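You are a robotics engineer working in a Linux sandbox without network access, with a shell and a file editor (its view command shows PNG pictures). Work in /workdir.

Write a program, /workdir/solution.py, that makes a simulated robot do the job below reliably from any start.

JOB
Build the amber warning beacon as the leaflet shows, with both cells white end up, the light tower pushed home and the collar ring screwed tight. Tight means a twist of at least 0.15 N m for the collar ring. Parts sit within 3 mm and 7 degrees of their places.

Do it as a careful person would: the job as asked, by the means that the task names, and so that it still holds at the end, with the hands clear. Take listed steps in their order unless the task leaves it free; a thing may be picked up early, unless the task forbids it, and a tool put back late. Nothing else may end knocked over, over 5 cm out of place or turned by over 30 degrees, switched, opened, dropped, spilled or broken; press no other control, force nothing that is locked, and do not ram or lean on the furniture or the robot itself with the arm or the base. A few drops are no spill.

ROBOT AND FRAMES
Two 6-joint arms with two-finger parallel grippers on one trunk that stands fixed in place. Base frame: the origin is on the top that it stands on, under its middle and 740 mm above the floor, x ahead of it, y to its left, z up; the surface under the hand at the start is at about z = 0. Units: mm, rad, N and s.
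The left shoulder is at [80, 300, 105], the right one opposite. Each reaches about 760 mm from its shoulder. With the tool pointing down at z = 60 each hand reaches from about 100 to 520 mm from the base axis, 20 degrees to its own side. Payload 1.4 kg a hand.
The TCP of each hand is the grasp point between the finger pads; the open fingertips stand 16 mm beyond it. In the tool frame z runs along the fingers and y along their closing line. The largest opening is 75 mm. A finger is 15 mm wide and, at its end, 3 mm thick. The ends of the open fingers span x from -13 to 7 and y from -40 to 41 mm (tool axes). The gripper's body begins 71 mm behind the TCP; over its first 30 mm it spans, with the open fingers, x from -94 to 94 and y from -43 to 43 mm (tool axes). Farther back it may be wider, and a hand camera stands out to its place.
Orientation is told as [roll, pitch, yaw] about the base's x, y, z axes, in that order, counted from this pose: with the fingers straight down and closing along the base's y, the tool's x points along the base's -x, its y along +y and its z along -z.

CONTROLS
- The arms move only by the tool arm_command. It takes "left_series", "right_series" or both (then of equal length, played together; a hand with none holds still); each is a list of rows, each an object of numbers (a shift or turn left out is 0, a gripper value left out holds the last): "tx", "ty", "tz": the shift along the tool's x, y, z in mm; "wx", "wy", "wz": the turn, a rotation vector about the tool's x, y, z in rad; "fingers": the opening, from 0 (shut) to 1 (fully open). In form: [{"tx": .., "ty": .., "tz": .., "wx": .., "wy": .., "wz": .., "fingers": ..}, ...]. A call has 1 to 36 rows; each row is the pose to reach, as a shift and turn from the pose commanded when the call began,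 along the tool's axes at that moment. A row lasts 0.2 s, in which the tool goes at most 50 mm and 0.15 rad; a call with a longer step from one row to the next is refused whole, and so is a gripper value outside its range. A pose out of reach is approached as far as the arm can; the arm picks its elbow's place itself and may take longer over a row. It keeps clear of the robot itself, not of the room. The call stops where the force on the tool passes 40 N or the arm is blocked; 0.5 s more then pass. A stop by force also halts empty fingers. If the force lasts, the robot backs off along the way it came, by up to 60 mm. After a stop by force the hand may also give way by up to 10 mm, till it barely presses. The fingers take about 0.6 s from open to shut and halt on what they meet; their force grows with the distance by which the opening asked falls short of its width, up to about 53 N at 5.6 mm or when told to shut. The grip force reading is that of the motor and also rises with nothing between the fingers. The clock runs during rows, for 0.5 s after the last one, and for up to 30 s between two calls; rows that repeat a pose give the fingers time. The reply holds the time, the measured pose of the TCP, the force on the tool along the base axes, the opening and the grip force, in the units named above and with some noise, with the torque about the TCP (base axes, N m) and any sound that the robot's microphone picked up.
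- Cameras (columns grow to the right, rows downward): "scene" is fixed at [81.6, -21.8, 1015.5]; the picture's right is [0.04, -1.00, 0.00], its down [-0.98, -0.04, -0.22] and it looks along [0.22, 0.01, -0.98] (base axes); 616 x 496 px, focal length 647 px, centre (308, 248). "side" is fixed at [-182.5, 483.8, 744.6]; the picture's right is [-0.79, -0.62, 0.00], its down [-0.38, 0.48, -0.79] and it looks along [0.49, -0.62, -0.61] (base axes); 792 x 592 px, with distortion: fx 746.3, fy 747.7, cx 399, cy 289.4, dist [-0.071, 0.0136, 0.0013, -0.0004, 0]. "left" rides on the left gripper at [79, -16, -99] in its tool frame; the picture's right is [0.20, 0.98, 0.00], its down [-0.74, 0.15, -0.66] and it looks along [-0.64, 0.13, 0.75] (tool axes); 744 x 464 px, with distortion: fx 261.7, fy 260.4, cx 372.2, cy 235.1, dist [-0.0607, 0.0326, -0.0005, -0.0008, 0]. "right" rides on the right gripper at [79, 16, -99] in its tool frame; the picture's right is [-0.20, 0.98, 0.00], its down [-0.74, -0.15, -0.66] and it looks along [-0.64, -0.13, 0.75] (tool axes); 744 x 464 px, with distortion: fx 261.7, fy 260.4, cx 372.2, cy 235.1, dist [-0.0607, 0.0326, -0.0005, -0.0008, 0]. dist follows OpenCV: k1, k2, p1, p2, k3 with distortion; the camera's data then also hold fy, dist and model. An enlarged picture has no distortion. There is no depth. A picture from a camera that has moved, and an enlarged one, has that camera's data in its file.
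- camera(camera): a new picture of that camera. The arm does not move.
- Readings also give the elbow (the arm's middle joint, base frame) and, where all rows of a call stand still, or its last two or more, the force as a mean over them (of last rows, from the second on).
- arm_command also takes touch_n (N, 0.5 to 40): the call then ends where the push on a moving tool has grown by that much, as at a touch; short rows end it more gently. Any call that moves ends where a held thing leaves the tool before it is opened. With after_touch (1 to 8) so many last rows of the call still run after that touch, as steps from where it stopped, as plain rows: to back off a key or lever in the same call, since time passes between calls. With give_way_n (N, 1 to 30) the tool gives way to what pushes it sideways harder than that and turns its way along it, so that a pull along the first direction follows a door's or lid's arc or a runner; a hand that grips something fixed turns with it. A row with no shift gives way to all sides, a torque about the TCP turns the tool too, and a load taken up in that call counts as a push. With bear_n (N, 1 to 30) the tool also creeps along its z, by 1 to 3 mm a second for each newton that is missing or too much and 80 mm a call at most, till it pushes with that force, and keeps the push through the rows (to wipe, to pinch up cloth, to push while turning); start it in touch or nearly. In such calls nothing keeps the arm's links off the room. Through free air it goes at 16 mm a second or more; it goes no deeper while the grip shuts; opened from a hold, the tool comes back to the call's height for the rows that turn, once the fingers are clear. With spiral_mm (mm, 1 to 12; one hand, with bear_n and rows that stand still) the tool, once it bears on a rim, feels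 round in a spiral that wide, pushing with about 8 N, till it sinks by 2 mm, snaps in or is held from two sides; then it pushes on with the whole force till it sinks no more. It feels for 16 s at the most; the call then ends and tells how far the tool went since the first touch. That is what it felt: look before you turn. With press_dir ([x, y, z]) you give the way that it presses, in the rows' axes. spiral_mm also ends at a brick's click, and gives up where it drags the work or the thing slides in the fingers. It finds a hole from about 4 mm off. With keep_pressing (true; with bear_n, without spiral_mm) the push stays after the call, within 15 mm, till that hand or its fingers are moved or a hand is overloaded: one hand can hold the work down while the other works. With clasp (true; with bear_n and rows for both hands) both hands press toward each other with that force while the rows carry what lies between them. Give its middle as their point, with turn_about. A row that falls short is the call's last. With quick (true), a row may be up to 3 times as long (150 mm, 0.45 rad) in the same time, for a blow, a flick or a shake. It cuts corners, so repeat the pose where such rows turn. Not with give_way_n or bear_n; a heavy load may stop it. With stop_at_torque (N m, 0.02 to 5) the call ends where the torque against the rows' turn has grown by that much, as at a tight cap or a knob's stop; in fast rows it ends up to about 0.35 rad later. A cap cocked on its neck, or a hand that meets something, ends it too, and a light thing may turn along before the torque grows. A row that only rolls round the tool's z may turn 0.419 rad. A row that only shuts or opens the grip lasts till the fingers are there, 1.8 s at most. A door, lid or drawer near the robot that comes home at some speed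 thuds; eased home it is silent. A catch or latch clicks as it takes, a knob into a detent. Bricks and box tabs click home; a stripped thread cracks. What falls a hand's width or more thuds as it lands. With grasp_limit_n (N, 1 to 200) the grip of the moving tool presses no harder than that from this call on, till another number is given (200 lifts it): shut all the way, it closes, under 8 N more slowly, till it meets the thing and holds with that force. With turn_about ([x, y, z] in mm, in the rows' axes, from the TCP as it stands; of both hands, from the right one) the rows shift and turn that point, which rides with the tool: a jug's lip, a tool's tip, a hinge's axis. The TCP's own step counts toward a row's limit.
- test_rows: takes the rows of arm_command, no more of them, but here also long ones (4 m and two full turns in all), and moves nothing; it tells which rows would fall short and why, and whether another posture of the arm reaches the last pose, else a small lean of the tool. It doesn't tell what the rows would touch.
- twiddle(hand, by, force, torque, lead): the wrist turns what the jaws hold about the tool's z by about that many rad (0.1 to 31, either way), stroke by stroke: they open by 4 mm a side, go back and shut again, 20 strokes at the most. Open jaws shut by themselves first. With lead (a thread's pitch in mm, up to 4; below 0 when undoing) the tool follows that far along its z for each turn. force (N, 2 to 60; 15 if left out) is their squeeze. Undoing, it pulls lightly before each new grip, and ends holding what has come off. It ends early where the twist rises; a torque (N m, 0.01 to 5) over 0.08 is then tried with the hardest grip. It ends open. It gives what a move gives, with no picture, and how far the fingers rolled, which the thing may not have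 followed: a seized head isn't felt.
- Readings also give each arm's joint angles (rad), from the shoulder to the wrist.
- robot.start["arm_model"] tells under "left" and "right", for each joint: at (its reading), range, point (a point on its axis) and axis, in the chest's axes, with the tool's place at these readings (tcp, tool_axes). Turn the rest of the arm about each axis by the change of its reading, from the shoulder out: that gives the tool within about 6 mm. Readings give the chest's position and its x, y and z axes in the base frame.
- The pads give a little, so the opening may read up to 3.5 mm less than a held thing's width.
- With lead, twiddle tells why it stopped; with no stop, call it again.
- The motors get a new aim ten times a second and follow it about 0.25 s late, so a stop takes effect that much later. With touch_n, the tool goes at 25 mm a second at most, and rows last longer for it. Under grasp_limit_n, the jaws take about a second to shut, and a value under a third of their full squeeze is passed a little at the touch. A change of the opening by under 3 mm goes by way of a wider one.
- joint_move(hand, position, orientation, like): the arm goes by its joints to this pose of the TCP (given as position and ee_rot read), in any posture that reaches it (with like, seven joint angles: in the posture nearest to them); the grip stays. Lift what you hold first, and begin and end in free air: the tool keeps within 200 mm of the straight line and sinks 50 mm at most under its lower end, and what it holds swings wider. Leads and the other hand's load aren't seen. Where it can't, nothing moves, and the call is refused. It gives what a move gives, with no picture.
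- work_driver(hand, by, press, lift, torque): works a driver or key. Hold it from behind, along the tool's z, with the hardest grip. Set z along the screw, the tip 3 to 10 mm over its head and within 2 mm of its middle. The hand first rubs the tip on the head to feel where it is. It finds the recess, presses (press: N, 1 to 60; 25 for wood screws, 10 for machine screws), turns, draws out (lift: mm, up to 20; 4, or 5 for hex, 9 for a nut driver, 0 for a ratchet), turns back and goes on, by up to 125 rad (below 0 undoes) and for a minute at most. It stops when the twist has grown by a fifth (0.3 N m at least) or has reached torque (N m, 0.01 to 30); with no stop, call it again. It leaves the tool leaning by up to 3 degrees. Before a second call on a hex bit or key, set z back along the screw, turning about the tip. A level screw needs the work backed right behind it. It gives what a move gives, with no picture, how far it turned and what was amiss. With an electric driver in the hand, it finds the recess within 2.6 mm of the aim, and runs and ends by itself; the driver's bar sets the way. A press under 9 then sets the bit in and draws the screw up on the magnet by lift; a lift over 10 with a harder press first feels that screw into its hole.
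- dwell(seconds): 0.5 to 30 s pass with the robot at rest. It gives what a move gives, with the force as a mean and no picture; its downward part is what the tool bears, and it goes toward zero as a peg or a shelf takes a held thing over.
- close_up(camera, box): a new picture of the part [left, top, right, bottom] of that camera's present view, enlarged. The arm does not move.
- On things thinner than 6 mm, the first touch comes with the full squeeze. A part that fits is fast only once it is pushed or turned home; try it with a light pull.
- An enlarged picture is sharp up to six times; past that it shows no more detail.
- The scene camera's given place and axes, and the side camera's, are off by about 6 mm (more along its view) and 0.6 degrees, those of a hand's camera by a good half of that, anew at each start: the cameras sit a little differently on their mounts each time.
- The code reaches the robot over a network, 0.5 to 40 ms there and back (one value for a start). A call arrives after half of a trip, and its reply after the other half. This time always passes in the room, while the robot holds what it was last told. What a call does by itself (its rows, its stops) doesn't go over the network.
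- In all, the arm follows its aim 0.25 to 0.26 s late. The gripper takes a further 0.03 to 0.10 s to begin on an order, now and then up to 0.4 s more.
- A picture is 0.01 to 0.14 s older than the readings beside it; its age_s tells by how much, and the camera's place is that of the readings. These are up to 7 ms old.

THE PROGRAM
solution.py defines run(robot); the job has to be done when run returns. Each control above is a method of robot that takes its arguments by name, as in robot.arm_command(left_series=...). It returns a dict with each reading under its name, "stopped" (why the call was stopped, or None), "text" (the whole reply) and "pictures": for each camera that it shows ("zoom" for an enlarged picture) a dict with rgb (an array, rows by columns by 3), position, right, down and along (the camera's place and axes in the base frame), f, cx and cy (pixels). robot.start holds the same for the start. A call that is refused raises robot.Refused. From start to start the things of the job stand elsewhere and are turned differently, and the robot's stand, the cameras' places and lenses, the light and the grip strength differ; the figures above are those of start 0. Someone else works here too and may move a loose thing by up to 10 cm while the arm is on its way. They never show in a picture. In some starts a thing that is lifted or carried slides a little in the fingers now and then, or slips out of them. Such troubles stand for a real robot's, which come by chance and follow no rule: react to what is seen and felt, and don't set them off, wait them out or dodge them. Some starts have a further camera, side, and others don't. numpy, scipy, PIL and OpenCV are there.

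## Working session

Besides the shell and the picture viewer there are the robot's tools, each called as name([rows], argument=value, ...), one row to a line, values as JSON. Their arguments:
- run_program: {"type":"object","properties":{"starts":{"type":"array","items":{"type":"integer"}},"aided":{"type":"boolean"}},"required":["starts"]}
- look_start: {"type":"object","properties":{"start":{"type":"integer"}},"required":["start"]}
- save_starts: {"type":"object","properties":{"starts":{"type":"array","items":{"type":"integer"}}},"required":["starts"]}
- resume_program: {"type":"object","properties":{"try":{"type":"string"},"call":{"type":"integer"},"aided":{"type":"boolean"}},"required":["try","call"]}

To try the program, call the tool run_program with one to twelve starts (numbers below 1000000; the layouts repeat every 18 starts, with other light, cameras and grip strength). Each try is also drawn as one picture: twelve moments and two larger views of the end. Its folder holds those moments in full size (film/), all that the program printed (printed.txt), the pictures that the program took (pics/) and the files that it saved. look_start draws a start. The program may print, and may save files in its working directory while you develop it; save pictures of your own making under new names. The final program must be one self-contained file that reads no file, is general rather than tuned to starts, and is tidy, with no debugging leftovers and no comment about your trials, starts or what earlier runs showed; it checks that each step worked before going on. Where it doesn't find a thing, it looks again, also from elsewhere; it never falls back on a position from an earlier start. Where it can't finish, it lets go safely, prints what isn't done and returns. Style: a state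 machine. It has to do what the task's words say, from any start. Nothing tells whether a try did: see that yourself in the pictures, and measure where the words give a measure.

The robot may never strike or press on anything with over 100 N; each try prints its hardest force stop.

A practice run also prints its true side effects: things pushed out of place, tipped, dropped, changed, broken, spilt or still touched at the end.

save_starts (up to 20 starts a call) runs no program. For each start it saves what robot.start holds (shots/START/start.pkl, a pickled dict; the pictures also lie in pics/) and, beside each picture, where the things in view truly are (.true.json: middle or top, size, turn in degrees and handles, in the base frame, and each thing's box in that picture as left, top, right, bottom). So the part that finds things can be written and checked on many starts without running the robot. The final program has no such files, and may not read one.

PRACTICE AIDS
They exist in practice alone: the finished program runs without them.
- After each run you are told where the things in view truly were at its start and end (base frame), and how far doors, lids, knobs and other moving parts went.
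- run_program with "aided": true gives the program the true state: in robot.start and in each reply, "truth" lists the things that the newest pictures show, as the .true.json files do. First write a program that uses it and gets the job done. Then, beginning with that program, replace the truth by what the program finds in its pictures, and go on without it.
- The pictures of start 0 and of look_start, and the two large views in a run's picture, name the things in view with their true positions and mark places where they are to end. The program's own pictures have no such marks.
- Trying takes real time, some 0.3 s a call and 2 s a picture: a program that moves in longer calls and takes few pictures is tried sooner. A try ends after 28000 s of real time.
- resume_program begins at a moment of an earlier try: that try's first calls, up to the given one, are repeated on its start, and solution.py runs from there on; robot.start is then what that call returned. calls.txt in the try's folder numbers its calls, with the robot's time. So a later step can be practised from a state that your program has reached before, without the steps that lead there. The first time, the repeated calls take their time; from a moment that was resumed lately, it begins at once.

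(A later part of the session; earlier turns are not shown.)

```bash
cd /workdir && cat src/50_plan.py src/70_job.py
```

```text
# ---------------------------------------------------------------- choosing grasps and places

class Handling:
    """How a kind of part is taken and put in: its width, the height of the fingertips above its foot (`lying`: along
    it), how much wider the fingers open to take it and to leave it, and their force (0: they only touch it). On the
    way down it is lined up at the heights `stops` above its seat, and it is let go at one of `releases`."""

    def __init__(self, width, tips, spare, clear, force, stops=(), releases=(0,), lying=None):
        self.width, self.tips, self.spare, self.clear, self.force = width, tips, spare, clear, force
        self.stops, self.releases, self.lying = stops, releases, lying


HANDLING = {
    "base": Handling(54.6, 22.0, 20, 20, 25),
    "cell": Handling(15.0, 18.0, 16, 4.5, 20, (26, 18.5), (3, 7, 10), lying=19.5),
    "board": Handling(12.0, 4.6, 16, 5, 20, (20, 11)),
    "tower": Handling(13.0, 14.0, 16, 5, 30, (20, 11), (3,), lying=10.5),
    "seal": Handling(49.7, -7.5, 14, 11, 0, (68, 26, 11), (8.2,)),
    "lens": Handling(44.0, 22.0, 20, 12, 15, (62, 26, 11), lying=42.0),
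    "collar": Handling(58.5, 8.0, 16, 13, 20, (72, 44, 10), (1,)),
}
TIP_EDGE, TIP_HALF = np.array([1.15, 0, FINGERTIP]), 5.85
YAWS = np.arange(24) * 15 * DEG


class Grasp:
    """A pose of the tool in a part's frame. Grasps of one `family` lead to the same choice of poses at the seat."""

    def __init__(self, part, tip, yaw, pitch, width, cost, family):
        turn = rot(UP * yaw) @ rot([0, pitch, 0]) @ TOOL_DOWN
        tool = frame(tip + UP * TIP_HALF * abs(np.sin(pitch)) - turn @ TIP_EDGE, turn)
        self.local, self.width, self.cost, self.family = inverse(part.pose) @ tool, width, cost, family
        handling = HANDLING[part.kind]
        self.opening = min(width + (handling.clear if part.parent else handling.spare), FULL_OPENING)
        self.rise = max(part.points[:, 2].max() - tip[2], 0) + 14


def grasps(part):
    handling, pose = HANDLING[part.kind], part.pose
    if part.lying:
        footward = np.arctan2(-pose[1, 2], -pose[0, 2])
        tip = apply(pose, UP * handling.lying) * [1, 1, 0] + UP * max(pose[2, 3] - 5.0, 1.8)
        return [Grasp(part, tip, footward + back * np.pi, pitch * DEG, handling.width,
                      abs(pitch - (35 if back else -35)) / 30 + 1.5 * back, (back, pitch))
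                for back in (0, 1) for pitch in (-35, -30, -24, -12, 0, 12, 24, 30, 35)]
    tip, pitches = apply(pose, UP * handling.tips), (0, -12, -24, -35, 15)
    if part.kind == "seal":
        tip[2] = max(tip[2], 1.3 + max(floor for floor in (-9, 0, HOLDER_TOP, 44.5) if floor < max(pose[2, 3], 0) + 3))
    if part.kind in ("board", "tower"):
        widths = (12.0, 17.0) if part.kind == "board" else (13.0, 13.0)
        return [Grasp(part, tip, yaw_of(pose) + k * np.pi / 2, pitch * DEG, widths[k % 2], abs(pitch) / 25, (k, pitch))
                for k in range(4) for pitch in pitches]
    return [Grasp(part, tip, yaw_of(pose) + yaw, pitch * DEG, handling.width, abs(pitch) / 25,
                  (yaw, pitch) if part.shape.period else pitch) for yaw in YAWS for pitch in pitches]


class Plan:
    """An arm takes a part by `grasp` and puts it at `seat` on the base, or else down at `spot` on the table."""

    def __init__(self, arm, grasp, seat=None, release=0.0, spot=None):
        self.arm, self.grasp, self.seat, self.release, self.spot = arm, grasp, seat, release, spot


class Planner:
    def __init__(self, world):
        self.world, self.arms, self.base = world, world.arms, world.base

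    def strain(self, arm, tool, opening, gap, load=None, skip=()):
        """How awkward a pose of the tool is; infinite where it is out of reach or nearer than `gap` to anything."""
        q = arm.joints_for(tool, 3 * DEG)
        if q is None or lowest(self.world.hand(arm, q, opening)) < 1.2:
            return np.inf
        room = self.world.room(arm, q, opening, load, skip)
        if room < gap:
            return np.inf
        return (2 * max(0, 1 - arm.slack(q) / (20 * DEG)) ** 2 + 2 * max(0, 1 - room / (4 * gap)) ** 2
                + 0.15 * abs(q[5]) + 0.15 * abs(q[4]))

    def pick_cost(self, arm, part, pose, grasp):
        tool, gap = pose @ grasp.local, 0.5 if part.parent else 3.0
        skip = [part, self.world.holder] if part.kind == "seal" and pose[2, 3] > 10 else [part]
        cost = grasp.cost + self.strain(arm, tool, grasp.opening, gap, skip=skip)
        if cost < np.inf:
            cost += 0.3 * self.strain(arm, shifted(tool, UP * grasp.rise), grasp.opening, 1.5 * gap, skip=skip)
        return cost

    def seats(self, part):
        """Where a part may go, in the base's frame."""
        fitted = [other for other in self.world.parts if other.fitted]
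        if part.kind == "cell":
            taken = [other.local[0, 3] for other in fitted if other.kind == "cell"]
            places = [(x, 0, WELL_FLOOR) for x in (-WELL_X, WELL_X) if all(abs(x - other) > 5 for other in taken)]
        else:
            places = [(0, 0, SEAT_HEIGHTS[part.kind])]
        return [upright(place, yaw) for place in places for yaw in ((0, np.pi) if part.shape.period else YAWS)]

    def best_seat(self, arm, part, local, width, enough=0.0, gap=1.0):
        """The cost, seat and height of release that suit a part held with the tool at `local`."""
        handling, best = HANDLING[part.kind], (np.inf, None, None)
        opening = min(width + handling.clear, FULL_OPENING)
        for seat, (rank, release) in itertools.product(self.seats(part), enumerate(handling.releases)):
            tool = self.base.pose @ seat @ local
            cost = 0.5 * rank
            if cost < best[0]:
                cost += self.strain(arm, shifted(tool, UP * release), opening, gap, skip=[part])
            if cost < best[0]:
                cost += 0.3 * self.strain(arm, shifted(tool, UP * handling.stops[0]), opening, 2 * gap, skip=[part])
            if cost < best[0]:
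                best = cost, seat, release
            if best[0] < enough:
                break
        return best

    def picks(self, part, arms):
        """The best way of taking a part for each arm and family of grasps, as (cost, arm, grasp), best first."""
        best = {}
        for arm, grasp in itertools.product(arms, grasps(part)):
            cost = self.pick_cost(arm, part, part.pose, grasp) + arm.handicap
            if cost < best.get((arm, grasp.family), [np.inf])[0]:
                best[arm, grasp.family] = cost, arm, grasp
        return sorted(best.values(), key=first)

    def direct(self, part):
        """The best plan that takes a part from where it is to its seat, if there is one."""
        best = np.inf, None
        for cost, arm, grasp in self.picks(part, self.arms):
            if cost < best[0]:
                more, seat, release = self.best_seat(arm, part, grasp.local, grasp.width)
                if cost + more < best[0]:
                    best = cost + more, Plan(arm, grasp, seat, release)
        return best

    def spots(self, part, ideal):
        """Free places on the table, those nearest to `ideal` first."""
        reach = np.linalg.norm(part.points[:, :2] - part.pose[:2, 3], axis=1).max()
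        places = np.array([(x, y, 2.0) for x in range(130, 421, 15) for y in range(-480, 121, 15)], float)
        for thing in self.world.fixtures + self.world.obstacles + self.world.parts:
            if not carried_by(thing, [part]):
                places = places[thing.shape.distance(apply(inverse(thing.pose), places)) > reach + thing.margin + 20]
        return places[np.argsort(np.linalg.norm(places[:, :2] - ideal[:2], axis=1))] * [1, 1, 0]

    def moved(self, part, place, turn):
        """The pose of a part when it is turned and set down at another place on the table."""
        height = part.pose[2, 3] if part.lying else 0.0
        return frame(place + UP * height, rot(UP * turn) @ part.pose[:3, :3])

    def finals(self, part, within=0.0):
        """The grasps by which a part can be put on its seat, as (cost, arm, grasp): the best, and all within so much."""
        options = [(grasp.cost + arm.handicap, arm, grasp) for arm, grasp in itertools.product(self.arms, grasps(part))]
        seat_costs, found, best = {}, [], np.inf
        for cost, arm, grasp in sorted(options, key=first):
            if cost > best + within:
                break
            if (arm, grasp.family) not in seat_costs:
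                seat_costs[arm, grasp.family] = self.best_seat(arm, part, grasp.local, grasp.width, enough=0.5)[0]
            found.append((cost + seat_costs[arm, grasp.family], arm, grasp))
            best = min(best, found[-1][0])
        return sorted((item for item in found if item[0] < min(best + within + 1e-6, np.inf)), key=first)

    def carry(self, part, picks, pose, limit):
        """The best of these picks by which a part can also be set down at `pose`, as a plan."""
        costs = [(cost + self.pick_cost(arm, part, pose, grasp) - grasp.cost, arm, grasp) for cost, arm, grasp in picks]
        cost, arm, grasp = min(costs, key=first, default=(np.inf, None, None))
        return Plan(arm, grasp, spot=pose) if cost < np.inf and cost < picks[0][0] + limit else None

    def staged(self, part):
        """A plan that sets a part down where and how it can be taken straight to its seat, if there is one."""
        finals, picks = self.finals(part, 0.3), self.picks(part, self.arms)[:4]
        finals = finals[::max(1, len(finals) // 6)]
        for limit in (0.8, 2.0, 6.0) if finals and picks else ():
            foot = finals[0][1].foot
            ideal = foot + unit((part.pose[:3, 3] - foot) * [1, 1, 0]) * 310
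            for place, turn in itertools.product(self.spots(part, ideal)[:120:4], sorted(wrapped(YAWS), key=abs)):
                pose = self.moved(part, place, turn)
                if any(self.pick_cost(arm, part, pose, grasp) < grasp.cost + limit for _, arm, grasp in finals):
                    plan = self.carry(part, picks, pose, limit)
                    if plan:
                        return plan
        return None

    def aside(self, arm, part):
        """A free place at which the held part can be laid down as it is held, or nearly so."""
        spots = self.spots(part, arm.foot + unit((part.middle - arm.foot) * [1, 1, 0]) * 300)[:160:8]
        for drop, posture, place, yaw in itertools.product((0, 4, 10), POSTURES[part.kind], spots, YAWS):
            spot = posed(part.shape, posture, place, yaw)
            tool = shifted(spot, UP * drop) @ inverse(part.local)
            if self.strain(arm, tool, min(arm.opening + 8, FULL_OPENING), 3, skip=[part]) < 2:
                return shifted(spot, UP * drop)
        raise Setback(f"no place to lay the {part.kind} down")

    def astride(self, yaw, tips, base=None):
        """The tool pointing down along the beacon's axis, with the fingertips at this height."""
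        turn, base = rot(UP * yaw) @ TOOL_DOWN, self.base.pose if base is None else base
        return frame(apply(base, UP * tips) - turn @ TIP_EDGE, turn)

    def outward(self, arm):
        return float(np.arctan2(*(self.base.pose[:3, 3] - arm.foot)[1::-1]))

    def stroke(self, arm):
        """The longest run of yaws, in clockwise order, through which the hand can turn astride the beacon."""
        yaws = self.outward(arm) + np.arange(120, -121, -6) * DEG
        runs = itertools.groupby(yaws, lambda yaw: self.strain(arm, self.astride(yaw, 45), 72, 8, skip=[self.base]) < 3.5)
        return max((list(run) for free, run in runs if free), key=len, default=[])

    def site_cost(self, pose, parts, limit=np.inf):
        """How awkward it is to fit these parts with the base at this pose."""
        base, mark = self.base, self.base.mark
        base.mark = Landmark(pose, NUDGED)
        strokes = len(self.stroke(self.arms[0]))
        total = 4 * max(0, 1 - strokes / 34) if strokes > 15 else np.inf
        for part in sorted(parts, key=lambda part: not part.lying):
            if total < limit:
                total += min(map(first, self.finals(part)), default=np.inf)
        base.mark = mark
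        return total

    def site(self, parts):
        """A plan that sets the base where these parts are easier to fit; None if it stands well enough."""
        base, picks = self.base, self.picks(self.base, self.arms)
        best = self.site_cost(base.pose, parts) - 1.2, None
        if not picks or best[0] < 0.4 * len(parts) - 1.2:
            return None
        foot, here = self.arms[0].foot, base.pose[:3, 3] * [1, 1, 0]
        ideal = foot + unit((here - foot) * [1, 1, 0]) * 285
        for place, side in itertools.product([here, *self.spots(base, ideal)[:240:6]], (-30 * DEG, 30 * DEG)):
            turn = wrapped(np.arctan2(*(place - foot)[1::-1]) + side - yaw_of(base.pose), np.pi)
            pose, effort = self.moved(base, place, turn), norm(place - here) / 300
            cost = effort + self.site_cost(pose, parts, best[0] - effort)
            plan = self.carry(base, picks[:12], pose, 2.0) if cost < best[0] else None
            if plan:
                best = cost, plan
        return best[1]

    def viewpoints(self, arm, part, yaws=(0, -0.7, 0.7, -1.4, 1.4)):
        """Poses of the tool from which the hand's camera sees a part well, the best first."""
        points = part.points
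        target = np.array([*points[:, :2].mean(0), points[:, 2].max()])
        outward = np.arctan2(*(target - arm.foot)[1::-1])
        for gap, yaw, pitch in itertools.product((40, 60, 85), yaws, (0, -18, -35, -50)):
            turn = rot(UP * (outward + yaw)) @ rot([0, pitch * DEG, 0]) @ TOOL_DOWN
            tool = frame(target - turn @ [12, 0, FINGERTIP + gap], turn)
            if self.strain(arm, tool, FULL_OPENING, 12) < 3:
                yield tool


# ---------------------------------------------------------------- the job

EASY, PATIENCE = 2.8, 6


class Job:
    """The state machine. Each state is a method that gives the next one; `decide` picks the step that is due."""

    def __init__(self, robot):
        self.hands = Hands(Link(robot))
        self.world, self.planner, self.base = self.hands.world, self.hands.planner, self.hands.base
        self.survey = Survey(self.hands.link, self.world)
        self.screwing = Screwing(self.hands, self.world.arms[0])
        self.sited = self.tight = False
        self.placed, self.setback, self.tries = None, None, 0
        self.setbacks, self.stagings = collections.Counter(), collections.Counter()

    def run(self):
        state = self.begin
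        while state is not None:
            try:
                state = state()
            except Setback as setback:
                print(f"{state.__name__}: {setback}")
                stage = len(self.waiting), state.__name__
                self.setback = setback
                self.setbacks[stage] += 1
                state = self.recover if self.setbacks[stage] < PATIENCE else self.finish

    @property
    def waiting(self):
        """The parts that are still to be fitted, in the leaflet's order."""
        return [part for part in self.world.parts if part.kind in SEAT_HEIGHTS and not part.fitted]

    @property
    def due(self):
        """The part whose turn it is; of the two cells, one that is at hand."""
        alike = [part for part in self.waiting if part.kind == self.waiting[0].kind]
        return min(alike, key=lambda part: (part.lost, part.parent is None), default=None)

    @property
    def holding(self):
        return next((arm for arm in self.world.arms if arm.held), None)

    def begin(self):
        for arm in self.world.arms:
            arm.find_fingers()
        return self.decide

    def decide(self):
        due, arm = self.due, self.holding
        if arm and not self.base.lost:
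            return self.fit if arm.held is due and self.tries < 2 and not self.base.rough else self.set_aside
        if not arm and any(part.rough and not part.lost for part in self.world.parts):
            return self.measure
        if self.base.lost or (due and due.lost):
            return self.search
        if self.placed:
            return self.check
        if due is None:
            return self.finish if self.tight else self.screw
        return self.fetch if self.sited else self.site

    def search(self):
        self.survey.locate()
        for part in (self.base, self.due):
            if part and part.lost:
                raise Setback(f"the {part.kind} is nowhere to be seen")
        return self.decide

    def measure(self):
        """Looks from close by at one of the things that have only been seen from afar."""
        hand = self.world.arms[0].pose[:3, 3]
        part = min((part for part in self.world.parts if part.rough and not part.lost),
                   key=lambda part: (part is not self.base, norm(part.middle - hand)))
        try:
            self.hands.inspect(part)
        except Missing:
            if part is not self.world.holder:
                self.survey.refuted.append((part.kind, part.middle))
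                raise
            part.margin = 0.9 * ROUGH[0]
        return self.decide

    def site(self):
        """Sets the base where the hand can fit every part and turn the collar."""
        plan = None if self.world.part("tower").fitted else self.planner.site([p for p in self.waiting if not p.lost])
        if plan is None or self.carry_out(plan, self.base):
            self.sited = True
        return self.decide

    def fetch(self):
        """Takes the part that is due; if it cannot go to its seat as it lies, it is laid down better first."""
        part = self.due
        cost, plan = self.planner.direct(part)
        if cost > EASY and (plan is None or self.stagings[part] < 1):
            plan = self.planner.staged(part) or plan
        if plan is None or self.stagings[part] > PATIENCE:
            self.sited = False
            raise Setback(f"no way to take the {part.kind} to its place")
        if self.carry_out(plan, part) and plan.spot is not None:
            self.stagings[part] += 1
        return self.decide

    def carry_out(self, plan, part):
        """Takes a part as planned, and lays it down if the plan says so. An arm is calibrated before its first use."""
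        if not plan.arm.calibrated:
            self.hands.calibrate(plan.arm, part)
            return False
        self.tries = 0
        self.hands.pick(plan.arm, part, plan.grasp)
        if plan.spot is not None:
            self.hands.put_down(plan.arm, plan.spot)
        return True

    def set_aside(self):
        arm = self.holding
        self.sited &= arm.held is not self.base
        self.hands.put_down(arm, self.planner.aside(arm, arm.held))
        return self.decide

    def fit(self):
        hands, arm = self.hands, self.holding
        part = arm.held
        self.tries += 1
        cost, seat, release = self.planner.best_seat(arm, part, inverse(part.local), arm.opening, gap=0.4)
        if cost == np.inf:
            return self.set_aside
        self.placed = arm, part, seat
        hands.insert(arm, part, seat, release)
        if part.kind == "tower" and not hands.press_home(arm, part):
            raise Setback("the tower did not snap in")
        if part.kind == "collar":
            hands.set_on_thread(arm, part)
        hands.release(arm, HANDLING[part.kind].clear)
        part.ride(self.base, self.base.pose @ seat)
        if part.kind == "seal":
            hands.centre_seal(self.world.arms[0])
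        else:
            hands.withdraw(arm)
        return self.check

    def check(self):
        """Looks whether the part that was put in sits in its place; if it does not, it is taken again as it is."""
        (arm, part, seat), self.placed = self.placed, None
        base, pose = self.hands.must_see(arm, self.base, part)
        error = twist_to(base @ seat, pose)
        if norm(error[:2]) > 2.2 or abs(error[2]) > 2.5 or norm(error[3:5]) > 5 * DEG:
            part.local = inverse(base) @ pose
            raise Setback(f"the {part.kind} does not sit in its place")
        part.fitted = True
        return self.decide

    def screw(self):
        if not self.screwing.run_down():
            if self.screwing.turned > 10 * np.pi:
                raise Setback("the collar does not take the thread")
            self.screwing.height()
            return self.decide
        if self.screwing.height() > COLLAR_HOME + 2.5:
            self.screwing.back_off()
            raise Setback("the collar binds before it is home")
        return self.tighten

    def tighten(self):
        twist = self.screwing.tighten()
        self.tight = twist > TIGHT and abs(self.screwing.height() - COLLAR_HOME) < 2.5
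        if twist > 2 * SNUG and not self.tight:
            raise Setback("the collar is not tight yet")
        return self.decide

    def recover(self):
        """Takes stock after a setback: what has left the hand, what has gone missing; then the hand is drawn clear."""
        arm, missing = self.holding, getattr(self.setback, "part", None)
        if arm and not self.hands.holds(arm):
            part = arm.held
            over_seat = self.placed and norm(part.middle - self.base.middle) < 20
            pose = self.base.pose @ self.placed[2] if over_seat else part.pose
            self.hands.release(arm, HANDLING[part.kind].width + 4 - arm.opening)
            part.ride(self.base, pose)
            if not over_seat:
                self.lose(part)
        elif missing and not missing.fitted and not (arm and missing is arm.held):
            self.lose(missing)
        if self.placed and self.placed[1].parent is not self.base:
            self.placed = None
        for arm in self.world.arms:
            self.hands.withdraw(arm)
        return self.decide

    def lose(self, part):
        part.rest(part.pose, ROUGH)
        part.lost = True
        self.sited &= part is not self.base

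    def finish(self):
        """Lays down what is still held, takes the hands away, and tells how the job stands."""
        for step in (self.set_aside, self.retreat):
            try:
                if self.holding or step == self.retreat:
                    step()
            except Setback as setback:
                print(setback)
        undone = [f"fitting the {part.kind}" for part in self.waiting] + ["tightening the collar"] * (not self.tight)
        print("Not done: " + ", ".join(undone) if undone else "The beacon is built.")

    def retreat(self):
        for arm in self.world.arms:
            self.hands.withdraw(arm)
        arm = self.world.arms[0]
        self.world.travel(arm, max((arm.lookout(*lookout) for lookout in LOOKOUTS),
                                   key=lambda q: self.world.room(arm, q, FULL_OPENING)))


def run(robot):
    Job(robot).run()
```

```bash
cd /workdir && cat src/60_skills.py
```

```text
# ---------------------------------------------------------------- looking, taking and putting

MIN_QUALITY, RECOGNISED = 0.45, 0.55
GIVE = 0.23
GRIP_DOUBT = np.array([0.5, 0.3, 0.5, 0.015, 0.03, 0.015])
SLIP_DOUBT = np.array([2.5, 0.6, 2.5, 0.03, 0.12, 0.03])
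SEAT_DOUBT = np.array([1.0, 1.0, 2.0, 0.04, 0.04, 0.04])


def turned_doubt(spread, pose):
    """The covariance, in base axes, of deviations that are given along the axes of a pose."""
    axes = np.kron(np.eye(2), pose[:3, :3])
    return (axes * spread ** 2) @ axes.T


class Hands:
    """The skills that the job is made of."""

    def __init__(self, link):
        self.link = link
        self.arms = [Arm(link, "right"), Arm(link, "left")]
        self.world, self.calibration = World(self.arms), Calibration(self.arms)
        self.planner, self.base = Planner(self.world), self.world.base
        self.grip, self.width = None, None

    def look(self, arm, *parts, astray=0.0):
        """Measures parts in one enlarged picture; `astray` allows for their having moved by so many mm.
        Gives their poses as they are seen from the hand, and None for a part that is not seen."""
        extra = np.diag((astray * np.array([1, 1, 0.2, 0.002, 0.002, 0.03]) / 3) ** 2)
        doubts = {part: self.doubt(arm, part) + extra for part in parts}
        pad = 2 + 3 * np.sqrt(max(max(doubt[0, 0], doubt[1, 1]) for doubt in doubts.values()))
        view, tool = arm.snap(np.vstack([part.points for part in parts]), pad), arm.pose
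        fingers, results = (Shape([], [Fingers(arm.opening, 1.2)]), tool), {}
        for part, doubt in doubts.items():
            view.screens = [fingers] + [(other.shape, other.pose) for other in self.world.parts if other is not part
                                        and other.margin < 5 and norm(other.middle - part.middle) < 100]
            expected = results[part.parent].pose @ part.local if part.parent in results else part.pose
            result = self.recognise(view, part, doubt) if part.rough else find(view, part.shape, expected, doubt)
            if result.quality >= (RECOGNISED if part.rough else MIN_QUALITY):
                results[part] = result
        seen = {part: inverse(tool) @ result.pose for part, result in results.items()}
        for part, result in results.items():
            result.pose = arm.pose @ seen[part]
            if part is arm.held:
                seen[part] = self.update_grip(arm, result)
            elif part.mark is not None:
                shift = (result.pose - part.pose)[:2, 3]
                if shift @ np.linalg.solve((doubts[part] - extra)[:2, :2], shift) > 9:
                    part.rest(levelled(part.mark.guess, result.pose), NUDGED)
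                self.calibration.add(arm, part.mark, result)
                part.margin = 0.0
        return [arm.pose @ seen[part] if part in seen else None for part in parts]

    def recognise(self, view, part, doubt):
        """Finds out how a part rests that only the fixed cameras have seen."""
        place = part.middle
        poses = [posed(part.shape, posture, place, yaw_of(part.pose @ inverse(posture))) for posture in POSTURES[part.kind]]
        result, pose = max(((find(view, part.shape, pose, doubt), pose) for pose in poses), key=lambda pair: pair[0].quality)
        pose = levelled(pose, result.pose)
        part.rest(shifted(pose, place - middle_of(part.shape, pose)), part.mark.spread)
        return result

    def doubt(self, arm, part):
        if part.mark is not None:
            return self.calibration.doubt(arm, part.mark)
        return turned_doubt(SLIP_DOUBT, arm.pose) if part is arm.held else np.diag(SEAT_DOUBT ** 2)

    def update_grip(self, arm, result):
        """Weighs a sighting of the held part against how it was taken. A part that has slid is taken as seen, and
        so is one that is held too lightly to stay put."""
        tool = arm.pose
        prior, noise = turned_doubt(GRIP_DOUBT, tool), fit_noise(result, arm.camera[:3, 3])
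        change = twist_to(tool @ self.grip, result.pose)
        weighed = np.linalg.solve(prior + noise, change)
        if change @ weighed > 20 or not HANDLING[arm.held.kind].force:
            self.grip = arm.held.local = inverse(tool) @ result.pose
        else:
            arm.held.local = inverse(tool) @ nudged(tool @ self.grip, prior @ weighed)
        return arm.held.local

    def must_see(self, arm, *parts):
        poses = self.look(arm, *parts)
        if any(pose is None for pose in poses):
            poses = self.look(arm, *parts, astray=15)
        for part, pose in zip(parts, poses):
            if pose is None:
                raise Missing(part)
        return poses

    def inspect(self, part):
        """Looks at a part from close by, with an arm that is calibrated if one can get there."""
        for arm in sorted(self.arms, key=lambda arm: not arm.calibrated):
            tools = list(itertools.islice(self.planner.viewpoints(arm, part), 0, 6, 4))
            for tool in tools:
                self.world.travel(arm, tool, FULL_OPENING)
                if self.look(arm, part)[0] is not None:
                    return None if arm.calibrated else self.calibrate(arm, part)
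            if tools:
                break
        raise Missing(part)

    def calibrate(self, arm, part):
        """Looks at a part from several sides."""
        for yaw in (-0.9, 0.9, 0.0):
            tool = next(self.planner.viewpoints(arm, part, [yaw]), None)
            if tool is not None:
                self.world.travel(arm, tool, FULL_OPENING)
                self.must_see(arm, part)
        arm.calibrated = True

    def pick(self, arm, part, grasp):
        self.world.travel(arm, shifted(part.pose @ grasp.local, UP * grasp.rise), grasp.opening)
        arm.open_to(grasp.opening)
        pose, = self.must_see(arm, part)
        if norm(twist_to(arm.pose, shifted(pose @ grasp.local, UP * grasp.rise))[:3]) > 1.5:
            arm.glide(shifted(pose @ grasp.local, UP * grasp.rise), tolerance=2.0)
        arm.glide(shifted(pose @ grasp.local, UP * 4))
        pose, = self.must_see(arm, part)
        arm.glide(pose @ grasp.local, step=3, tolerance=0.8)
        pose, = self.must_see(arm, part)
        if part.mark is not None:
            pose = nudged(pose, 0.5 * twist_to(pose, part.pose))
        self.close(arm, grasp.width, HANDLING[part.kind].force)
        if not -5 < arm.opening - grasp.width < 2.5:
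            arm.open_to(grasp.opening)
            raise Setback(f"the fingers did not close on the {part.kind}")
        part.ride(arm, pose)
        part.local[:3, 3] -= [0, apply(part.local, grasp.local[:3, 3])[1], 0]
        arm.held, self.grip, self.width = part, part.local, arm.opening
        arm.glide(shifted(arm.pose, UP * grasp.rise), step=8 if HANDLING[part.kind].force else 2)
        self.must_see(arm, part)

    def close(self, arm, width, force):
        """Closes the fingers on something this wide: with so much force, or else until they just press it."""
        arm.stay(2, width + 4.5)
        if force:
            arm.stay(1, 0, grasp_limit_n=force)
        elif arm.stay(1, width - 1.3):
            arm.stay(1, width - 1.3)

    def holds(self, arm):
        """Whether the part that was taken is still between the fingers."""
        if HANDLING[arm.held.kind].force:
            return arm.opening > self.width - 4
        return self.look(arm, arm.held, astray=6)[0] is not None

    def release(self, arm, spare):
        """Opens the fingers by so much; the grip is let off before its limit is lifted."""
        opening, arm.held = min(arm.opening + spare, FULL_OPENING), None
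        arm.stay(2, opening)
        arm.stay(1, opening, grasp_limit_n=NO_LIMIT)
        arm.open_to(opening)

    def withdraw(self, arm):
        """Draws the hand, with what it holds, straight up until it is above everything that is close to it."""
        load = arm.held and (arm.held.shape, arm.held.local)
        hand = self.world.hand(arm, arm.joints, arm.opening, load)
        near = [part for part in self.world.parts if not carried_by(part, [arm]) and not part.lost
                and norm(part.middle[:2] - arm.pose[:2, 3]) < 50]
        height = max([part.points[:, 2].max() for part in near], default=20) + 12 - lowest(hand)
        if height > 0:
            arm.rise(height)

    def put_down(self, arm, spot):
        part = arm.held
        self.world.travel(arm, shifted(spot @ inverse(part.local), UP * 25))
        self.look(arm, part)
        arm.glide(shifted(spot @ inverse(part.local), UP * 4))
        arm.glide(shifted(spot @ inverse(part.local), -UP * 0.5), step=2)
        self.release(arm, min(HANDLING[part.kind].spare, 12))
        part.rest(spot, NUDGED * [2, 2, 1, 1, 1, 2])
        self.withdraw(arm)
        self.must_see(arm, part)

    def target(self, arm, part, seat):
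        """Looks at the held part and at what it goes on, and gives its seat as seen from the hand."""
        if part.kind == "tower":
            board = self.world.part("board")
            _, pose, _ = self.must_see(arm, self.base, board, part)
            turn = np.pi * round((yaw_of(seat) - yaw_of(board.local)) / np.pi)
            return upright(apply(pose, UP * SOCKET_TOP), yaw_of(pose) + turn)
        return self.must_see(arm, self.base, part)[0] @ seat

    def align(self, arm, part, seat, height, tolerance):
        """Corrects, look by look, until the held part is right over its seat; gives that seat."""
        for _ in range(8):
            target = self.target(arm, part, seat)
            twist = twist_to(part.pose, shifted(target, UP * height))
            lever = {"board": 14, "tower": 4}.get(part.kind, 0)
            if norm(twist[:2]) + lever * abs(twist[5]) < tolerance and abs(twist[2]) < 1.8 and norm(twist[3:5]) < 0.035:
                break
            goal = shifted(target, UP * height) @ inverse(part.local)
            if self.planner.strain(arm, goal, arm.opening, 0.2, skip=[part]) == np.inf:
                raise Setback(f"the {part.kind} has slid too far in the fingers")
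            arm.glide(goal, step=5)
            tolerance *= 1.12
        return target

    def insert(self, arm, part, seat, release):
        """Lowers the held part, step by step and under the eye of the hand's camera, to `release` mm over its seat."""
        stops = HANDLING[part.kind].stops
        self.world.travel(arm, shifted(self.base.pose @ seat, UP * stops[0]) @ inverse(part.local))
        target = self.align(arm, part, seat, stops[0], 1.5)
        for height in stops[1:]:
            arm.glide(shifted(target, UP * height) @ inverse(part.local), step=5)
            target = self.align(arm, part, seat, height, 0.45 if height == stops[-1] else 0.9)
        if part.kind == "seal":
            release = max(FINGERTIP - part.local[2, 3], 0) + 0.7
        arm.glide(shifted(target, UP * release) @ inverse(part.local), step=2)
        self.unsettle()

    def unsettle(self):
        """The base has been touched, and may stand a little differently now."""
        self.base.rest(levelled(self.base.mark.guess, self.base.pose), NUDGED)
        self.base.margin = 0.0

    def press_home(self, arm, part):
        """Pushes the held part straight down, harder and harder; tells whether it was heard to snap in."""
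        start, self.link.sounds = arm.pose, []

        def level():
            return frame([*start[:2, 3], arm.pose[2, 3] - 0.5], start[:3, :3])

        for force in (3, 6, 8, 10, 12, 14, 17, 20):
            arm.push(level(), force, part.pose[:3, 3])
            if self.link.sounds:
                arm.push(level(), force + 4, part.pose[:3, 3])
                break
        arm.push(shifted(level(), UP * (0.5 + GIVE * force)), 0, part.pose[:3, 3])
        return any("snap" in sound or "click" in sound for sound in self.link.sounds)

    def set_on_thread(self, arm, part):
        """Lets the held collar sink until it rests on the thread."""
        start = arm.pose
        for _ in range(3):
            arm.push(frame([*start[:2, 3], arm.pose[2, 3] - 1.5], start[:3, :3]), 2, part.pose[:3, 3], rows=2)
        arm.push(frame([*start[:2, 3], arm.pose[2, 3] + 0.5], start[:3, :3]), 0, part.pose[:3, 3], rows=1)

    def straddle(self, arm, yaw, tips, opening):
        """Brings the open fingers down on both sides of the beacon; gives the base's pose as seen from there."""
        outward, tool = self.planner.outward(arm), arm.pose
        height, now = tool[2, 3] - FINGERTIP, outward + wrapped(yaw_of(tool @ frame(rotation=TOOL_DOWN)) - outward)
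        if norm(twist_to(tool, self.planner.astride(now, height))[[0, 1, 3, 4]] * [1, 1, 50, 50]) < 6:
            arm.open_to(opening)
            yaws = np.linspace(now, yaw, int(abs(yaw - now) / (7.5 * DEG)) + 2)[1:]
            path = [arm.joints_for(self.planner.astride(between, height)) for between in yaws]
            if any(q is None for q in path) or arm.play(path):
                raise Setback(f"the {arm.side} hand could not turn about the beacon")
        else:
            top = max(part.points[:, 2].max() for part in self.world.parts if carried_by(part, [self.base]))
            self.withdraw(arm)
            self.world.travel(arm, self.planner.astride(yaw, top + 8), opening)
            arm.open_to(opening)
        for tolerance in (None, 0.8) if arm.pose[2, 3] - FINGERTIP > tips + 10 else (0.8,):
            pose = upright(self.must_see(arm, self.base)[0][:3, 3])
            arm.glide(self.planner.astride(yaw, tips + (0 if tolerance else 8), pose), step=8, tolerance=tolerance)
        return pose

    def centre_seal(self, arm):
        """Closes the fingers lightly on the thread below the seal ring, which pushes it to the middle; twice, crosswise."""
        yaws = self.planner.stroke(arm)
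        if len(yaws) < 12:
            raise Setback("no room to turn the hand about the beacon")
        for index in (max(len(yaws) // 2 - 7, 0), min(len(yaws) // 2 + 8, len(yaws) - 1)):
            self.straddle(arm, yaws[index], 41, 62)
            arm.stay(1, 0, grasp_limit_n=8)
            self.release(arm, 13)
            self.unsettle()
        arm.rise(34)


# ---------------------------------------------------------------- screwing the collar

FREE_PRESS, HARD_PRESS = 8.0, 21.0
SNUG, TIGHT, AMPLE = 0.08, 0.24, 0.34
COLLAR_HOME = 35.0


class Screwing:
    """Turns the collar stroke by stroke. The hand presses down so that the mat holds the base, and the twist is
    told by how far the soft wrist trails its aim, less what it trails while the collar runs free."""

    def __init__(self, hands, arm):
        self.hands, self.arm, self.planner = hands, arm, hands.planner
        self.collar, self.base = hands.world.part("collar"), hands.base
        self.free_lags, self.turned, self.axis = [], 0.0, None

    def height(self):
        """Measures the collar; gives the height of its foot on the base."""
        base, collar = self.hands.must_see(self.arm, self.base, self.collar)
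        self.collar.local = frame(UP * (inverse(base) @ collar)[2, 3])
        return self.collar.local[2, 3]

    def take(self, yaw):
        self.axis = self.hands.straddle(self.arm, yaw, self.collar.local[2, 3] + HANDLING["collar"].tips, 71)
        self.hands.close(self.arm, HANDLING["collar"].width, NO_LIMIT)
        if abs(self.arm.opening - HANDLING["collar"].width) > 4:
            self.leave()
            raise Setback("the fingers did not close on the collar")

    def leave(self):
        """Takes the press and the twist off, and lets go."""
        arm = self.arm
        yaw, tips = yaw_of(arm.pose @ frame(rotation=TOOL_DOWN)), arm.pose[2, 3] - FINGERTIP - self.axis[2, 3]
        q = arm.joints_for(self.planner.astride(yaw, tips + 1, self.axis))
        arm.play([arm.joints if q is None else q] * 2, adapt=False)
        self.hands.release(arm, 13.5)
        self.hands.unsettle()

    def turn(self, yaws, press):
        """Turns through these yaws; gives the twist in N m by which the wrist then trails, clockwise."""
        arm, tips = self.arm, self.arm.pose[2, 3] - FINGERTIP - self.axis[2, 3] - 0.3
        path = [arm.joints_for(self.planner.astride(yaw, tips, self.axis)) for yaw in yaws]
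        if any(q is None for q in path) or arm.play([arm.straining(q, press, self.axis[:3, 3]) for q in path], adapt=False):
            self.leave()
            raise Setback("the hand was stopped while it turned the collar")
        return STIFFNESS[5] * (arm.solve(arm.command, strict=False)[5] - arm.joints[5])

    def twist(self, lag):
        return lag - (np.median(self.free_lags) if len(self.free_lags) > 3 else 0.15)

    def yaws(self):
        yaws = self.planner.stroke(self.arm)
        if len(yaws) < 12:
            raise Setback("no room to turn the hand about the beacon")
        return yaws

    def run_down(self):
        """One stroke; tells whether the collar has begun to bind."""
        yaws, binds = self.yaws(), False
        self.take(yaws[0])
        for piece in np.array_split(yaws[1:], round(len(yaws) / 6)):
            lag = self.turn(piece, FREE_PRESS if self.turned > np.pi else FREE_PRESS / 2)
            self.turned += len(piece) * 6 * DEG
            binds = self.twist(lag) > SNUG
            if binds:
                break
            self.free_lags.append(lag)
        self.leave()
        return binds

    def back_off(self):
        """Undoes the collar until it has dropped back to the start of the thread."""
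        while self.turned > -np.pi / 2:
            yaws = self.yaws()[::-1]
            self.take(yaws[0])
            for piece in np.array_split(yaws[1:], 3):
                self.turn(piece, FREE_PRESS)
            self.leave()
            self.turned -= abs(yaws[-1] - yaws[0])
        self.turned = 0.0

    def tighten(self):
        """Turns on in small steps under a hard press; gives the twist that the collar has taken."""
        yaws, twists = self.yaws(), [0.0]
        start = yaws[max(len(yaws) // 2 - 5, 0)]
        self.take(start)
        for press in np.linspace(0, HARD_PRESS, 4)[1:]:
            self.turn([start] * 2, press)
        for yaw in np.arange(start, max(start - 64 * DEG, yaws[-1]), -4 * DEG)[1:]:
            twists.append(self.twist(self.turn([yaw] * 2, HARD_PRESS)))
            if min(twists[-2:]) > AMPLE or sum(twist > TIGHT for twist in twists) > 4:
                break
        self.turn([yaw_of(self.arm.pose @ frame(rotation=TOOL_DOWN))] * 2, HARD_PRESS / 2)
        self.leave()
        return float(np.mean(twists[-2:]))
```

```bash
cd /workdir && cat exp/dev.py exp/e4.py lg.sh sh.sh build.sh exp/common.py exp/sv.py
```

```text
# ---- practice hooks
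import os, pickle, time, sys, traceback
from PIL import Image
np.set_printoptions(precision=2, suppress=True, linewidth=220)
LOG = open('log.txt', 'w'); DEV = dict(n=0, calls=0, t=0.0, views=[], link=None, rec=[])
os.makedirs('my', exist_ok=True)
def log(*a): print('[%d %.0fs]' % (DEV['calls'], DEV['t']), *a, file=LOG, flush=True)
def tw(t): return '%s %s' % (np.asarray(t[:3]).round(2), (np.asarray(t[3:]) / DEG).round(1))
def ps(p): return '%s yaw %.1f tilt %.1f' % (p[:3, 3].round(1), yaw_of(p) / DEG, tilt_of(p) / DEG)
class Counting:
    def __init__(s, robot): s.robot = robot; s.start = robot.start; s.Refused = robot.Refused
    def __getattr__(s, name):
        f = getattr(s.robot, name)
        def call(**k):
            r = f(**k); DEV['calls'] += 1; DEV['t'] = r.get('time_s', DEV['t'])
            if 'truth' in r: DEV['truth'] = r['truth']
            if name not in ('camera', 'close_up'):
                side = k.get('hand') or ('left' if 'left_series' in k else 'right')
                extra = {a: b for a, b in k.items() if not a.endswith('series')}
                txt = [l for l in r['text'].split('\n') if l and not l.startswith(('left_', 'right_', 'chest', 'time_s', 'truth')) and 'joints allow' not in l]
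                log('  ', name[:3], side[0], len(k.get(side + '_series', [])), extra or '', 'F', r[side + '_force'], 'T', r[side + '_torque'], 'w', r[side + '_width'], r[side + '_gripper_force'], r['stopped'] or '', ' | '.join(txt)[:400])
            return r
        return call
def overlay(view, items, text):
    im = (255 * (view.rgb / 255) ** 0.7).astype(np.uint8).copy()
    for shape, pose, screens in items:
        view.screens = screens; t = Trace(view, shape, pose)
        if not len(t.chosen): continue
        sc = view.scale(pose[:3, 3]); g, s = find_edges(view, t, max(.3 * sc, 2))
        for p, gg, ss in zip(t.pixels, g, s):
            ok = abs(gg) < max(.22 * sc, 1.2) and ss > .12
            cv2.circle(im, tuple(int(round(v * 16)) for v in p), 18, (0, 255, 0) if ok else (255, 0, 255), -1, cv2.LINE_AA, 4)
    cv2.putText(im, text, (4, im.shape[0] - 8), 0, .5, (255, 255, 0), 1, cv2.LINE_AA)
    return im
_find = find
def find(view, shape, pose, doubt):
    r = _find(view, shape, pose, doubt); kind = next((k for k, v in SHAPES.items() if v is shape), '?')
    DEV['views'].append((view, shape, r, list(view.screens), kind, pose, doubt))
    return r
_look = Hands.look
def look(self, arm, *parts, **k):
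    DEV['views'] = []; q = arm.joints; tool = arm.pose; out = _look(self, arm, *parts, **k); V = DEV['views']
    name = '%03d_%s' % (DEV['calls'], '_'.join(p.kind for p in parts)); view = V[0][0]
    Image.fromarray(overlay(view, [(v[1], v[2].pose, v[3]) for v in V], name + ' ' + ' '.join('%.2f' % v[2].quality for v in V))).save('my/%s.jpg' % name, quality=85)
    DEV['rec'].append(dict(name=name, side=arm.side, q=q, tool=tool, opening=arm.opening, camera=view.pose, focal=view.focal, centre=view.centre, held=arm.held and arm.held.kind,
                           fits=[dict(kind=v[4], pose=v[2].pose, quality=v[2].quality, expected=v[5], doubt=v[6]) for v in V], world=[(p.kind, p.pose, p.fitted) for p in self.world.parts]))
    for v in V: log('look', v[4], 'q %.2f n %d' % (v[2].quality, v[2].count), 'moved', tw(twist_to(v[5], v[2].pose)), 'sd', np.sqrt(np.diag(v[6]))[:3].round(1), '->', ps(v[2].pose))
    return out
Hands.look = look
def wrap(cls, name, show=None):
    f = getattr(cls, name)
    def g(self, *a, **k):
        log(name.upper(), *[getattr(x, 'kind', None) or getattr(x, 'side', None) or (x if isinstance(x, (int, float, str)) else '') for x in a])
        t0 = time.process_time(); r = f(self, *a, **k)
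        if show: log(name, '=>', show(self, r), 'cpu %.1f' % (time.process_time() - t0))
        return r
    setattr(cls, name, g)
def dump(obj, tag):
    class P(pickle.Pickler):
        def persistent_id(s, o):
            if o is obj.hands.link: return ('link',)
            if isinstance(o, type) and o.__name__ in globals() and globals()[o.__name__] is o: return ('cls', o.__name__)
            if isinstance(o, Shape):
                for k, v in SHAPES.items():
                    if v is o: return ('shape', k)
    obj.saved_reply = {k: v for k, v in obj.hands.link.reply.items() if k != 'pictures'}
    keep = obj.survey.views, obj.survey.finds, obj.setback; obj.survey.views, obj.survey.finds, obj.setback = [], [], None
    with open('state_%d.pkl' % DEV['calls'], 'wb') as f: P(f).dump(obj)
    obj.survey.views, obj.survey.finds, obj.setback = keep
    log('STATE', DEV['calls'], tag)
def undump(path, link):
    class U(pickle.Unpickler):
        def persistent_load(s, i): return link if i[0] == 'link' else globals()[i[1]] if i[0] == 'cls' else SHAPES[i[1]]
    DEV['calls'] = int(path.split('_')[-1][:-4])
    return U(open(path, 'rb')).load()
def shot(link, tag, P=None, half=40, cams=('side', 'scene')):
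    for cam in cams:
        pic = link.camera(cam)
        if P is not None:
            v = View(pic); u = v.project(np.array(P, float)); h = max(half * v.scale(np.array(P, float)), v.size[1] / 12); w = h * v.size[0] / v.size[1]
            pic = link.close_up(cam, [u[0] - w, u[1] - h, u[0] + w, u[1] + h])
        Image.fromarray(pic['rgb']).save('my/%03d_%s_%s.png' % (DEV['calls'], tag, cam))
for n in ('pick', 'insert', 'align', 'put_down', 'inspect', 'calibrate', 'centre_seal', 'straddle'): wrap(Hands, n)
wrap(Hands, 'press_home', lambda s, r: r)
wrap(Arm, 'find_fingers', lambda s, r: r)
def showplan(p): return p and (p.arm.side, p.grasp.family, p.release, p.spot is not None and ps(p.spot))
wrap(Planner, 'direct', lambda s, r: (round(r[0], 2), showplan(r[1]))); wrap(Planner, 'staged', lambda s, r: showplan(r)); wrap(Planner, 'site', lambda s, r: showplan(r))
wrap(Screwing, 'height', lambda s, r: '%.1f turned %.0f' % (r, s.turned / DEG)); wrap(Screwing, 'tighten', lambda s, r: r)
_turn = Screwing.turn
def turn(self, yaws, press):
    r = _turn(self, yaws, press); log('turn %.0f press %.0f lag %.3f twist %.3f z %.1f' % (yaws[-1] / DEG, press, r, self.twist(r), self.arm.pose[2, 3])); return r
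Screwing.turn = turn
_scan = Survey.scan
def scan(self, camera, wide, marked, thorough):
    t0 = time.process_time(); before = self.lost(); _scan(self, camera, wide, marked, thorough)
    if before: log('scan', camera, 'cpu %.0f' % (time.process_time() - t0), 'found', [(p.kind, *p.middle[:2].round().astype(int).tolist(), max([round(float(f[0]), 2) for f in self.finds if f[1] == p.kind and norm(middle_of(p.shape, f[2]) - p.middle) < 5], default=0)) for p in before if not p.lost], 'lost', [p.kind for p in self.world.parts if p.lost])
Survey.scan = scan
def state(name):
    f = getattr(Job, name)
    def g(self):
        if name in ('site', 'fetch', 'fit', 'screw', 'tighten', 'search', 'check'): dump(self, name)
        log('==', name.upper(), self.due and self.due.kind)
        try: return f(self)
        except Setback as e: log('!! SETBACK', name, e, '|', ' < '.join('%s:%d' % (fr.name, fr.lineno) for fr in traceback.extract_tb(e.__traceback__)[::-1][:4])); raise
    g.__name__ = name; setattr(Job, name, g)
for n in ('search', 'measure', 'site', 'fetch', 'set_aside', 'fit', 'check', 'screw', 'tighten', 'recover', 'finish'): state(n)
RESUME = None
def run(robot):
    try:
        if RESUME:
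            job = undump(RESUME, Link(Counting(robot))); job.begin = job.decide
            job.hands.link.reply = {**job.saved_reply, **job.hands.link.reply}
        else: job = Job(Counting(robot))
        job.run()
    except Exception: log(traceback.format_exc()); print(traceback.format_exc()[-600:])
    pickle.dump(DEV['rec'], open('rec.pkl', 'wb')); log('END cpu %.0f' % time.process_time())
def run(robot):
    job = undump('/workdir/runs/029_start0/state_246.pkl', Link(Counting(robot))); H=job.hands; arm=H.arms[0]; seal=job.world.part('seal')
    try:
        DEV['calls']=254
        plan=H.planner.direct(seal)[1] if False else None
        arm.command=arm.reading; arm.lag[:]=0
        for ask in (47.0,45.0):
            pose,=H.look(arm,seal); start=arm.pose; log('in tool',ps(inverse(arm.pose)@pose))
            arm.stay(2,54); arm.stay(1,ask); arm.stay(1,ask)
            seal.ride(arm,pose); arm.held=seal; H.grip=seal.local
            for k in range(7):
                H.look(arm,seal); log('ASK',ask,'hand z %.1f'%arm.pose[2,3],'seal',ps(seal.pose),'w',arm.opening)
                arm.play([arm.joints_for(shifted(start,UP*1.6*(k+1)))],adapt=False)
            H.look(arm,seal); log('ASK',ask,'hand z %.1f'%arm.pose[2,3],'seal',ps(seal.pose),'w',arm.opening)
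            arm.play([arm.joints_for(shifted(arm.pose,-UP*max(seal.pose[2,3]-27,0)))]*2)
            H.release(arm,14); seal.rest(pose,NUDGED); arm.glide(start,tolerance=0.6)
    except Exception: log(traceback.format_exc()); print(traceback.format_exc()[-500:])
#!/bin/bash
# lg.sh run start: the log without looks and arm calls
grep -v 'look \|  arm [rl]\|STATE\|ALIGN\|\] turn \|STRADDLE\|\] HEIGHT\|\] DIRECT\|\] PICK\|\] INSERT\|\] INSPECT\|== MEASURE' runs/$1_start$2/log.txt | cut -c1-220
#!/bin/bash
# sh.sh run cols width pattern... -> pics/m1.png
d=$(ls -d runs/$1_*/my); c=$2; w=$3; shift 3; f=""
for p in "$@"; do f="$f $(ls $d/$p)"; done
python mont.py pics/m1.png $c $w $f
#!/bin/bash
# build.sh [dev file]: concatenates src into solution.py; a dev file is appended for practice runs
cd /workdir
cat src/[0-9]*.py | python -c "import sys;print(sys.stdin.read().rstrip())" > solution.py
for f in "$@"; do echo >> solution.py; echo >> solution.py; cat "$f" >> solution.py; done
python -m py_compile solution.py && wc -l solution.py
import sys,os,glob,pickle,json,time
from PIL import Image
for f in sorted(glob.glob('/workdir/src/[0-8]*.py')): exec(compile(open(f).read(),f,'exec'))
np.set_printoptions(precision=2,suppress=True,linewidth=200)
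def load(run):
    R=pickle.load(open(f'{run}/rec.pkl','rb'))
    for r in R: r['pic']=dict(r['cam'],rgb=np.array(Image.open(f"{run}/{r['file']}").convert('RGB')))
    return R
def draw(view,items,gamma=0.7,text=None):
    im=(255*(view.rgb/255)**gamma).astype(np.uint8).copy()
    for shape,pose in items:
        t=Trace(view,shape,pose)
        if not len(t.chosen): continue
        sc=view.scale(pose[:3,3]); g,s=find_edges(view,t,max(.3*sc,2))
        for p,gg,ss in zip(t.pixels,g,s):
            ok=abs(gg)<max(.22*sc,1.2) and ss>.12
            cv2.circle(im,tuple(int(round(v*16)) for v in p),18,(0,255,0) if ok else (255,0,255),-1,cv2.LINE_AA,4)
    if text: cv2.putText(im,text,(4,im.shape[0]-8),0,.5,(255,255,0),1,cv2.LINE_AA)
    return im
def sheet(ims,out,cols=2,w=None):
    if w: ims=[cv2.resize(i,(w,int(i.shape[0]*w/i.shape[1])),interpolation=cv2.INTER_AREA) for i in ims]
    H=max(i.shape[0] for i in ims);W=max(i.shape[1] for i in ims); M=np.zeros((H*((len(ims)+cols-1)//cols),W*cols,3),np.uint8)
    for k,i in enumerate(ims): M[k//cols*H:k//cols*H+i.shape[0],k%cols*W:k%cols*W+i.shape[1]]=i
    Image.fromarray(M).save(out)
class FakeLink:
    def __init__(s,start=0): s.reply=pickle.load(open(f'/workdir/shots/{start}/start.pkl','rb'))
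def state(path):
    link=FakeLink()
    class U(pickle.Unpickler):
        def persistent_load(s,i): return link if i[0]=='link' else globals()[i[1]] if i[0]=='cls' else SHAPES[i[1]]
    H=U(open(path,'rb')).load(); link.reply={**link.reply,**getattr(H,'saved_reply',{})}; return H
def ps(p): return '%s yaw %.1f tilt %.1f'%(p[:3,3].round(1),yaw_of(p)/DEG,tilt_of(p)/DEG)
def get(H,kind): return next(p for p in H.world.parts if p.kind==kind)
exec(open('/workdir/exp/common.py').read())
NAMES = {'beacon base': 'base', 'blue cell': 'cell', 'round flasher board': 'board', 'seal ring': 'seal', 'amber lens': 'lens', 'light tower': 'tower', 'collar ring': 'collar'}
def truth(k):
    T={}
    for f in glob.glob(f'/workdir/shots/{k%18}/pics/*.true.json'):
        for t in json.load(open(f))['things']: T[(t['name'],tuple(t['centre']))]=t
    return [(NAMES.get(t['name'],t['name']),np.array(t['centre']),t) for t in T.values()]
def views(k):
    out=pickle.load(open(glob.glob(f'/workdir/runs/02[78]_start{k}/views.pkl')[0],'rb'))
    for o in out: o['pic']['rgb']=cv2.imdecode(o['pic']['rgb'],1)
    return out
```

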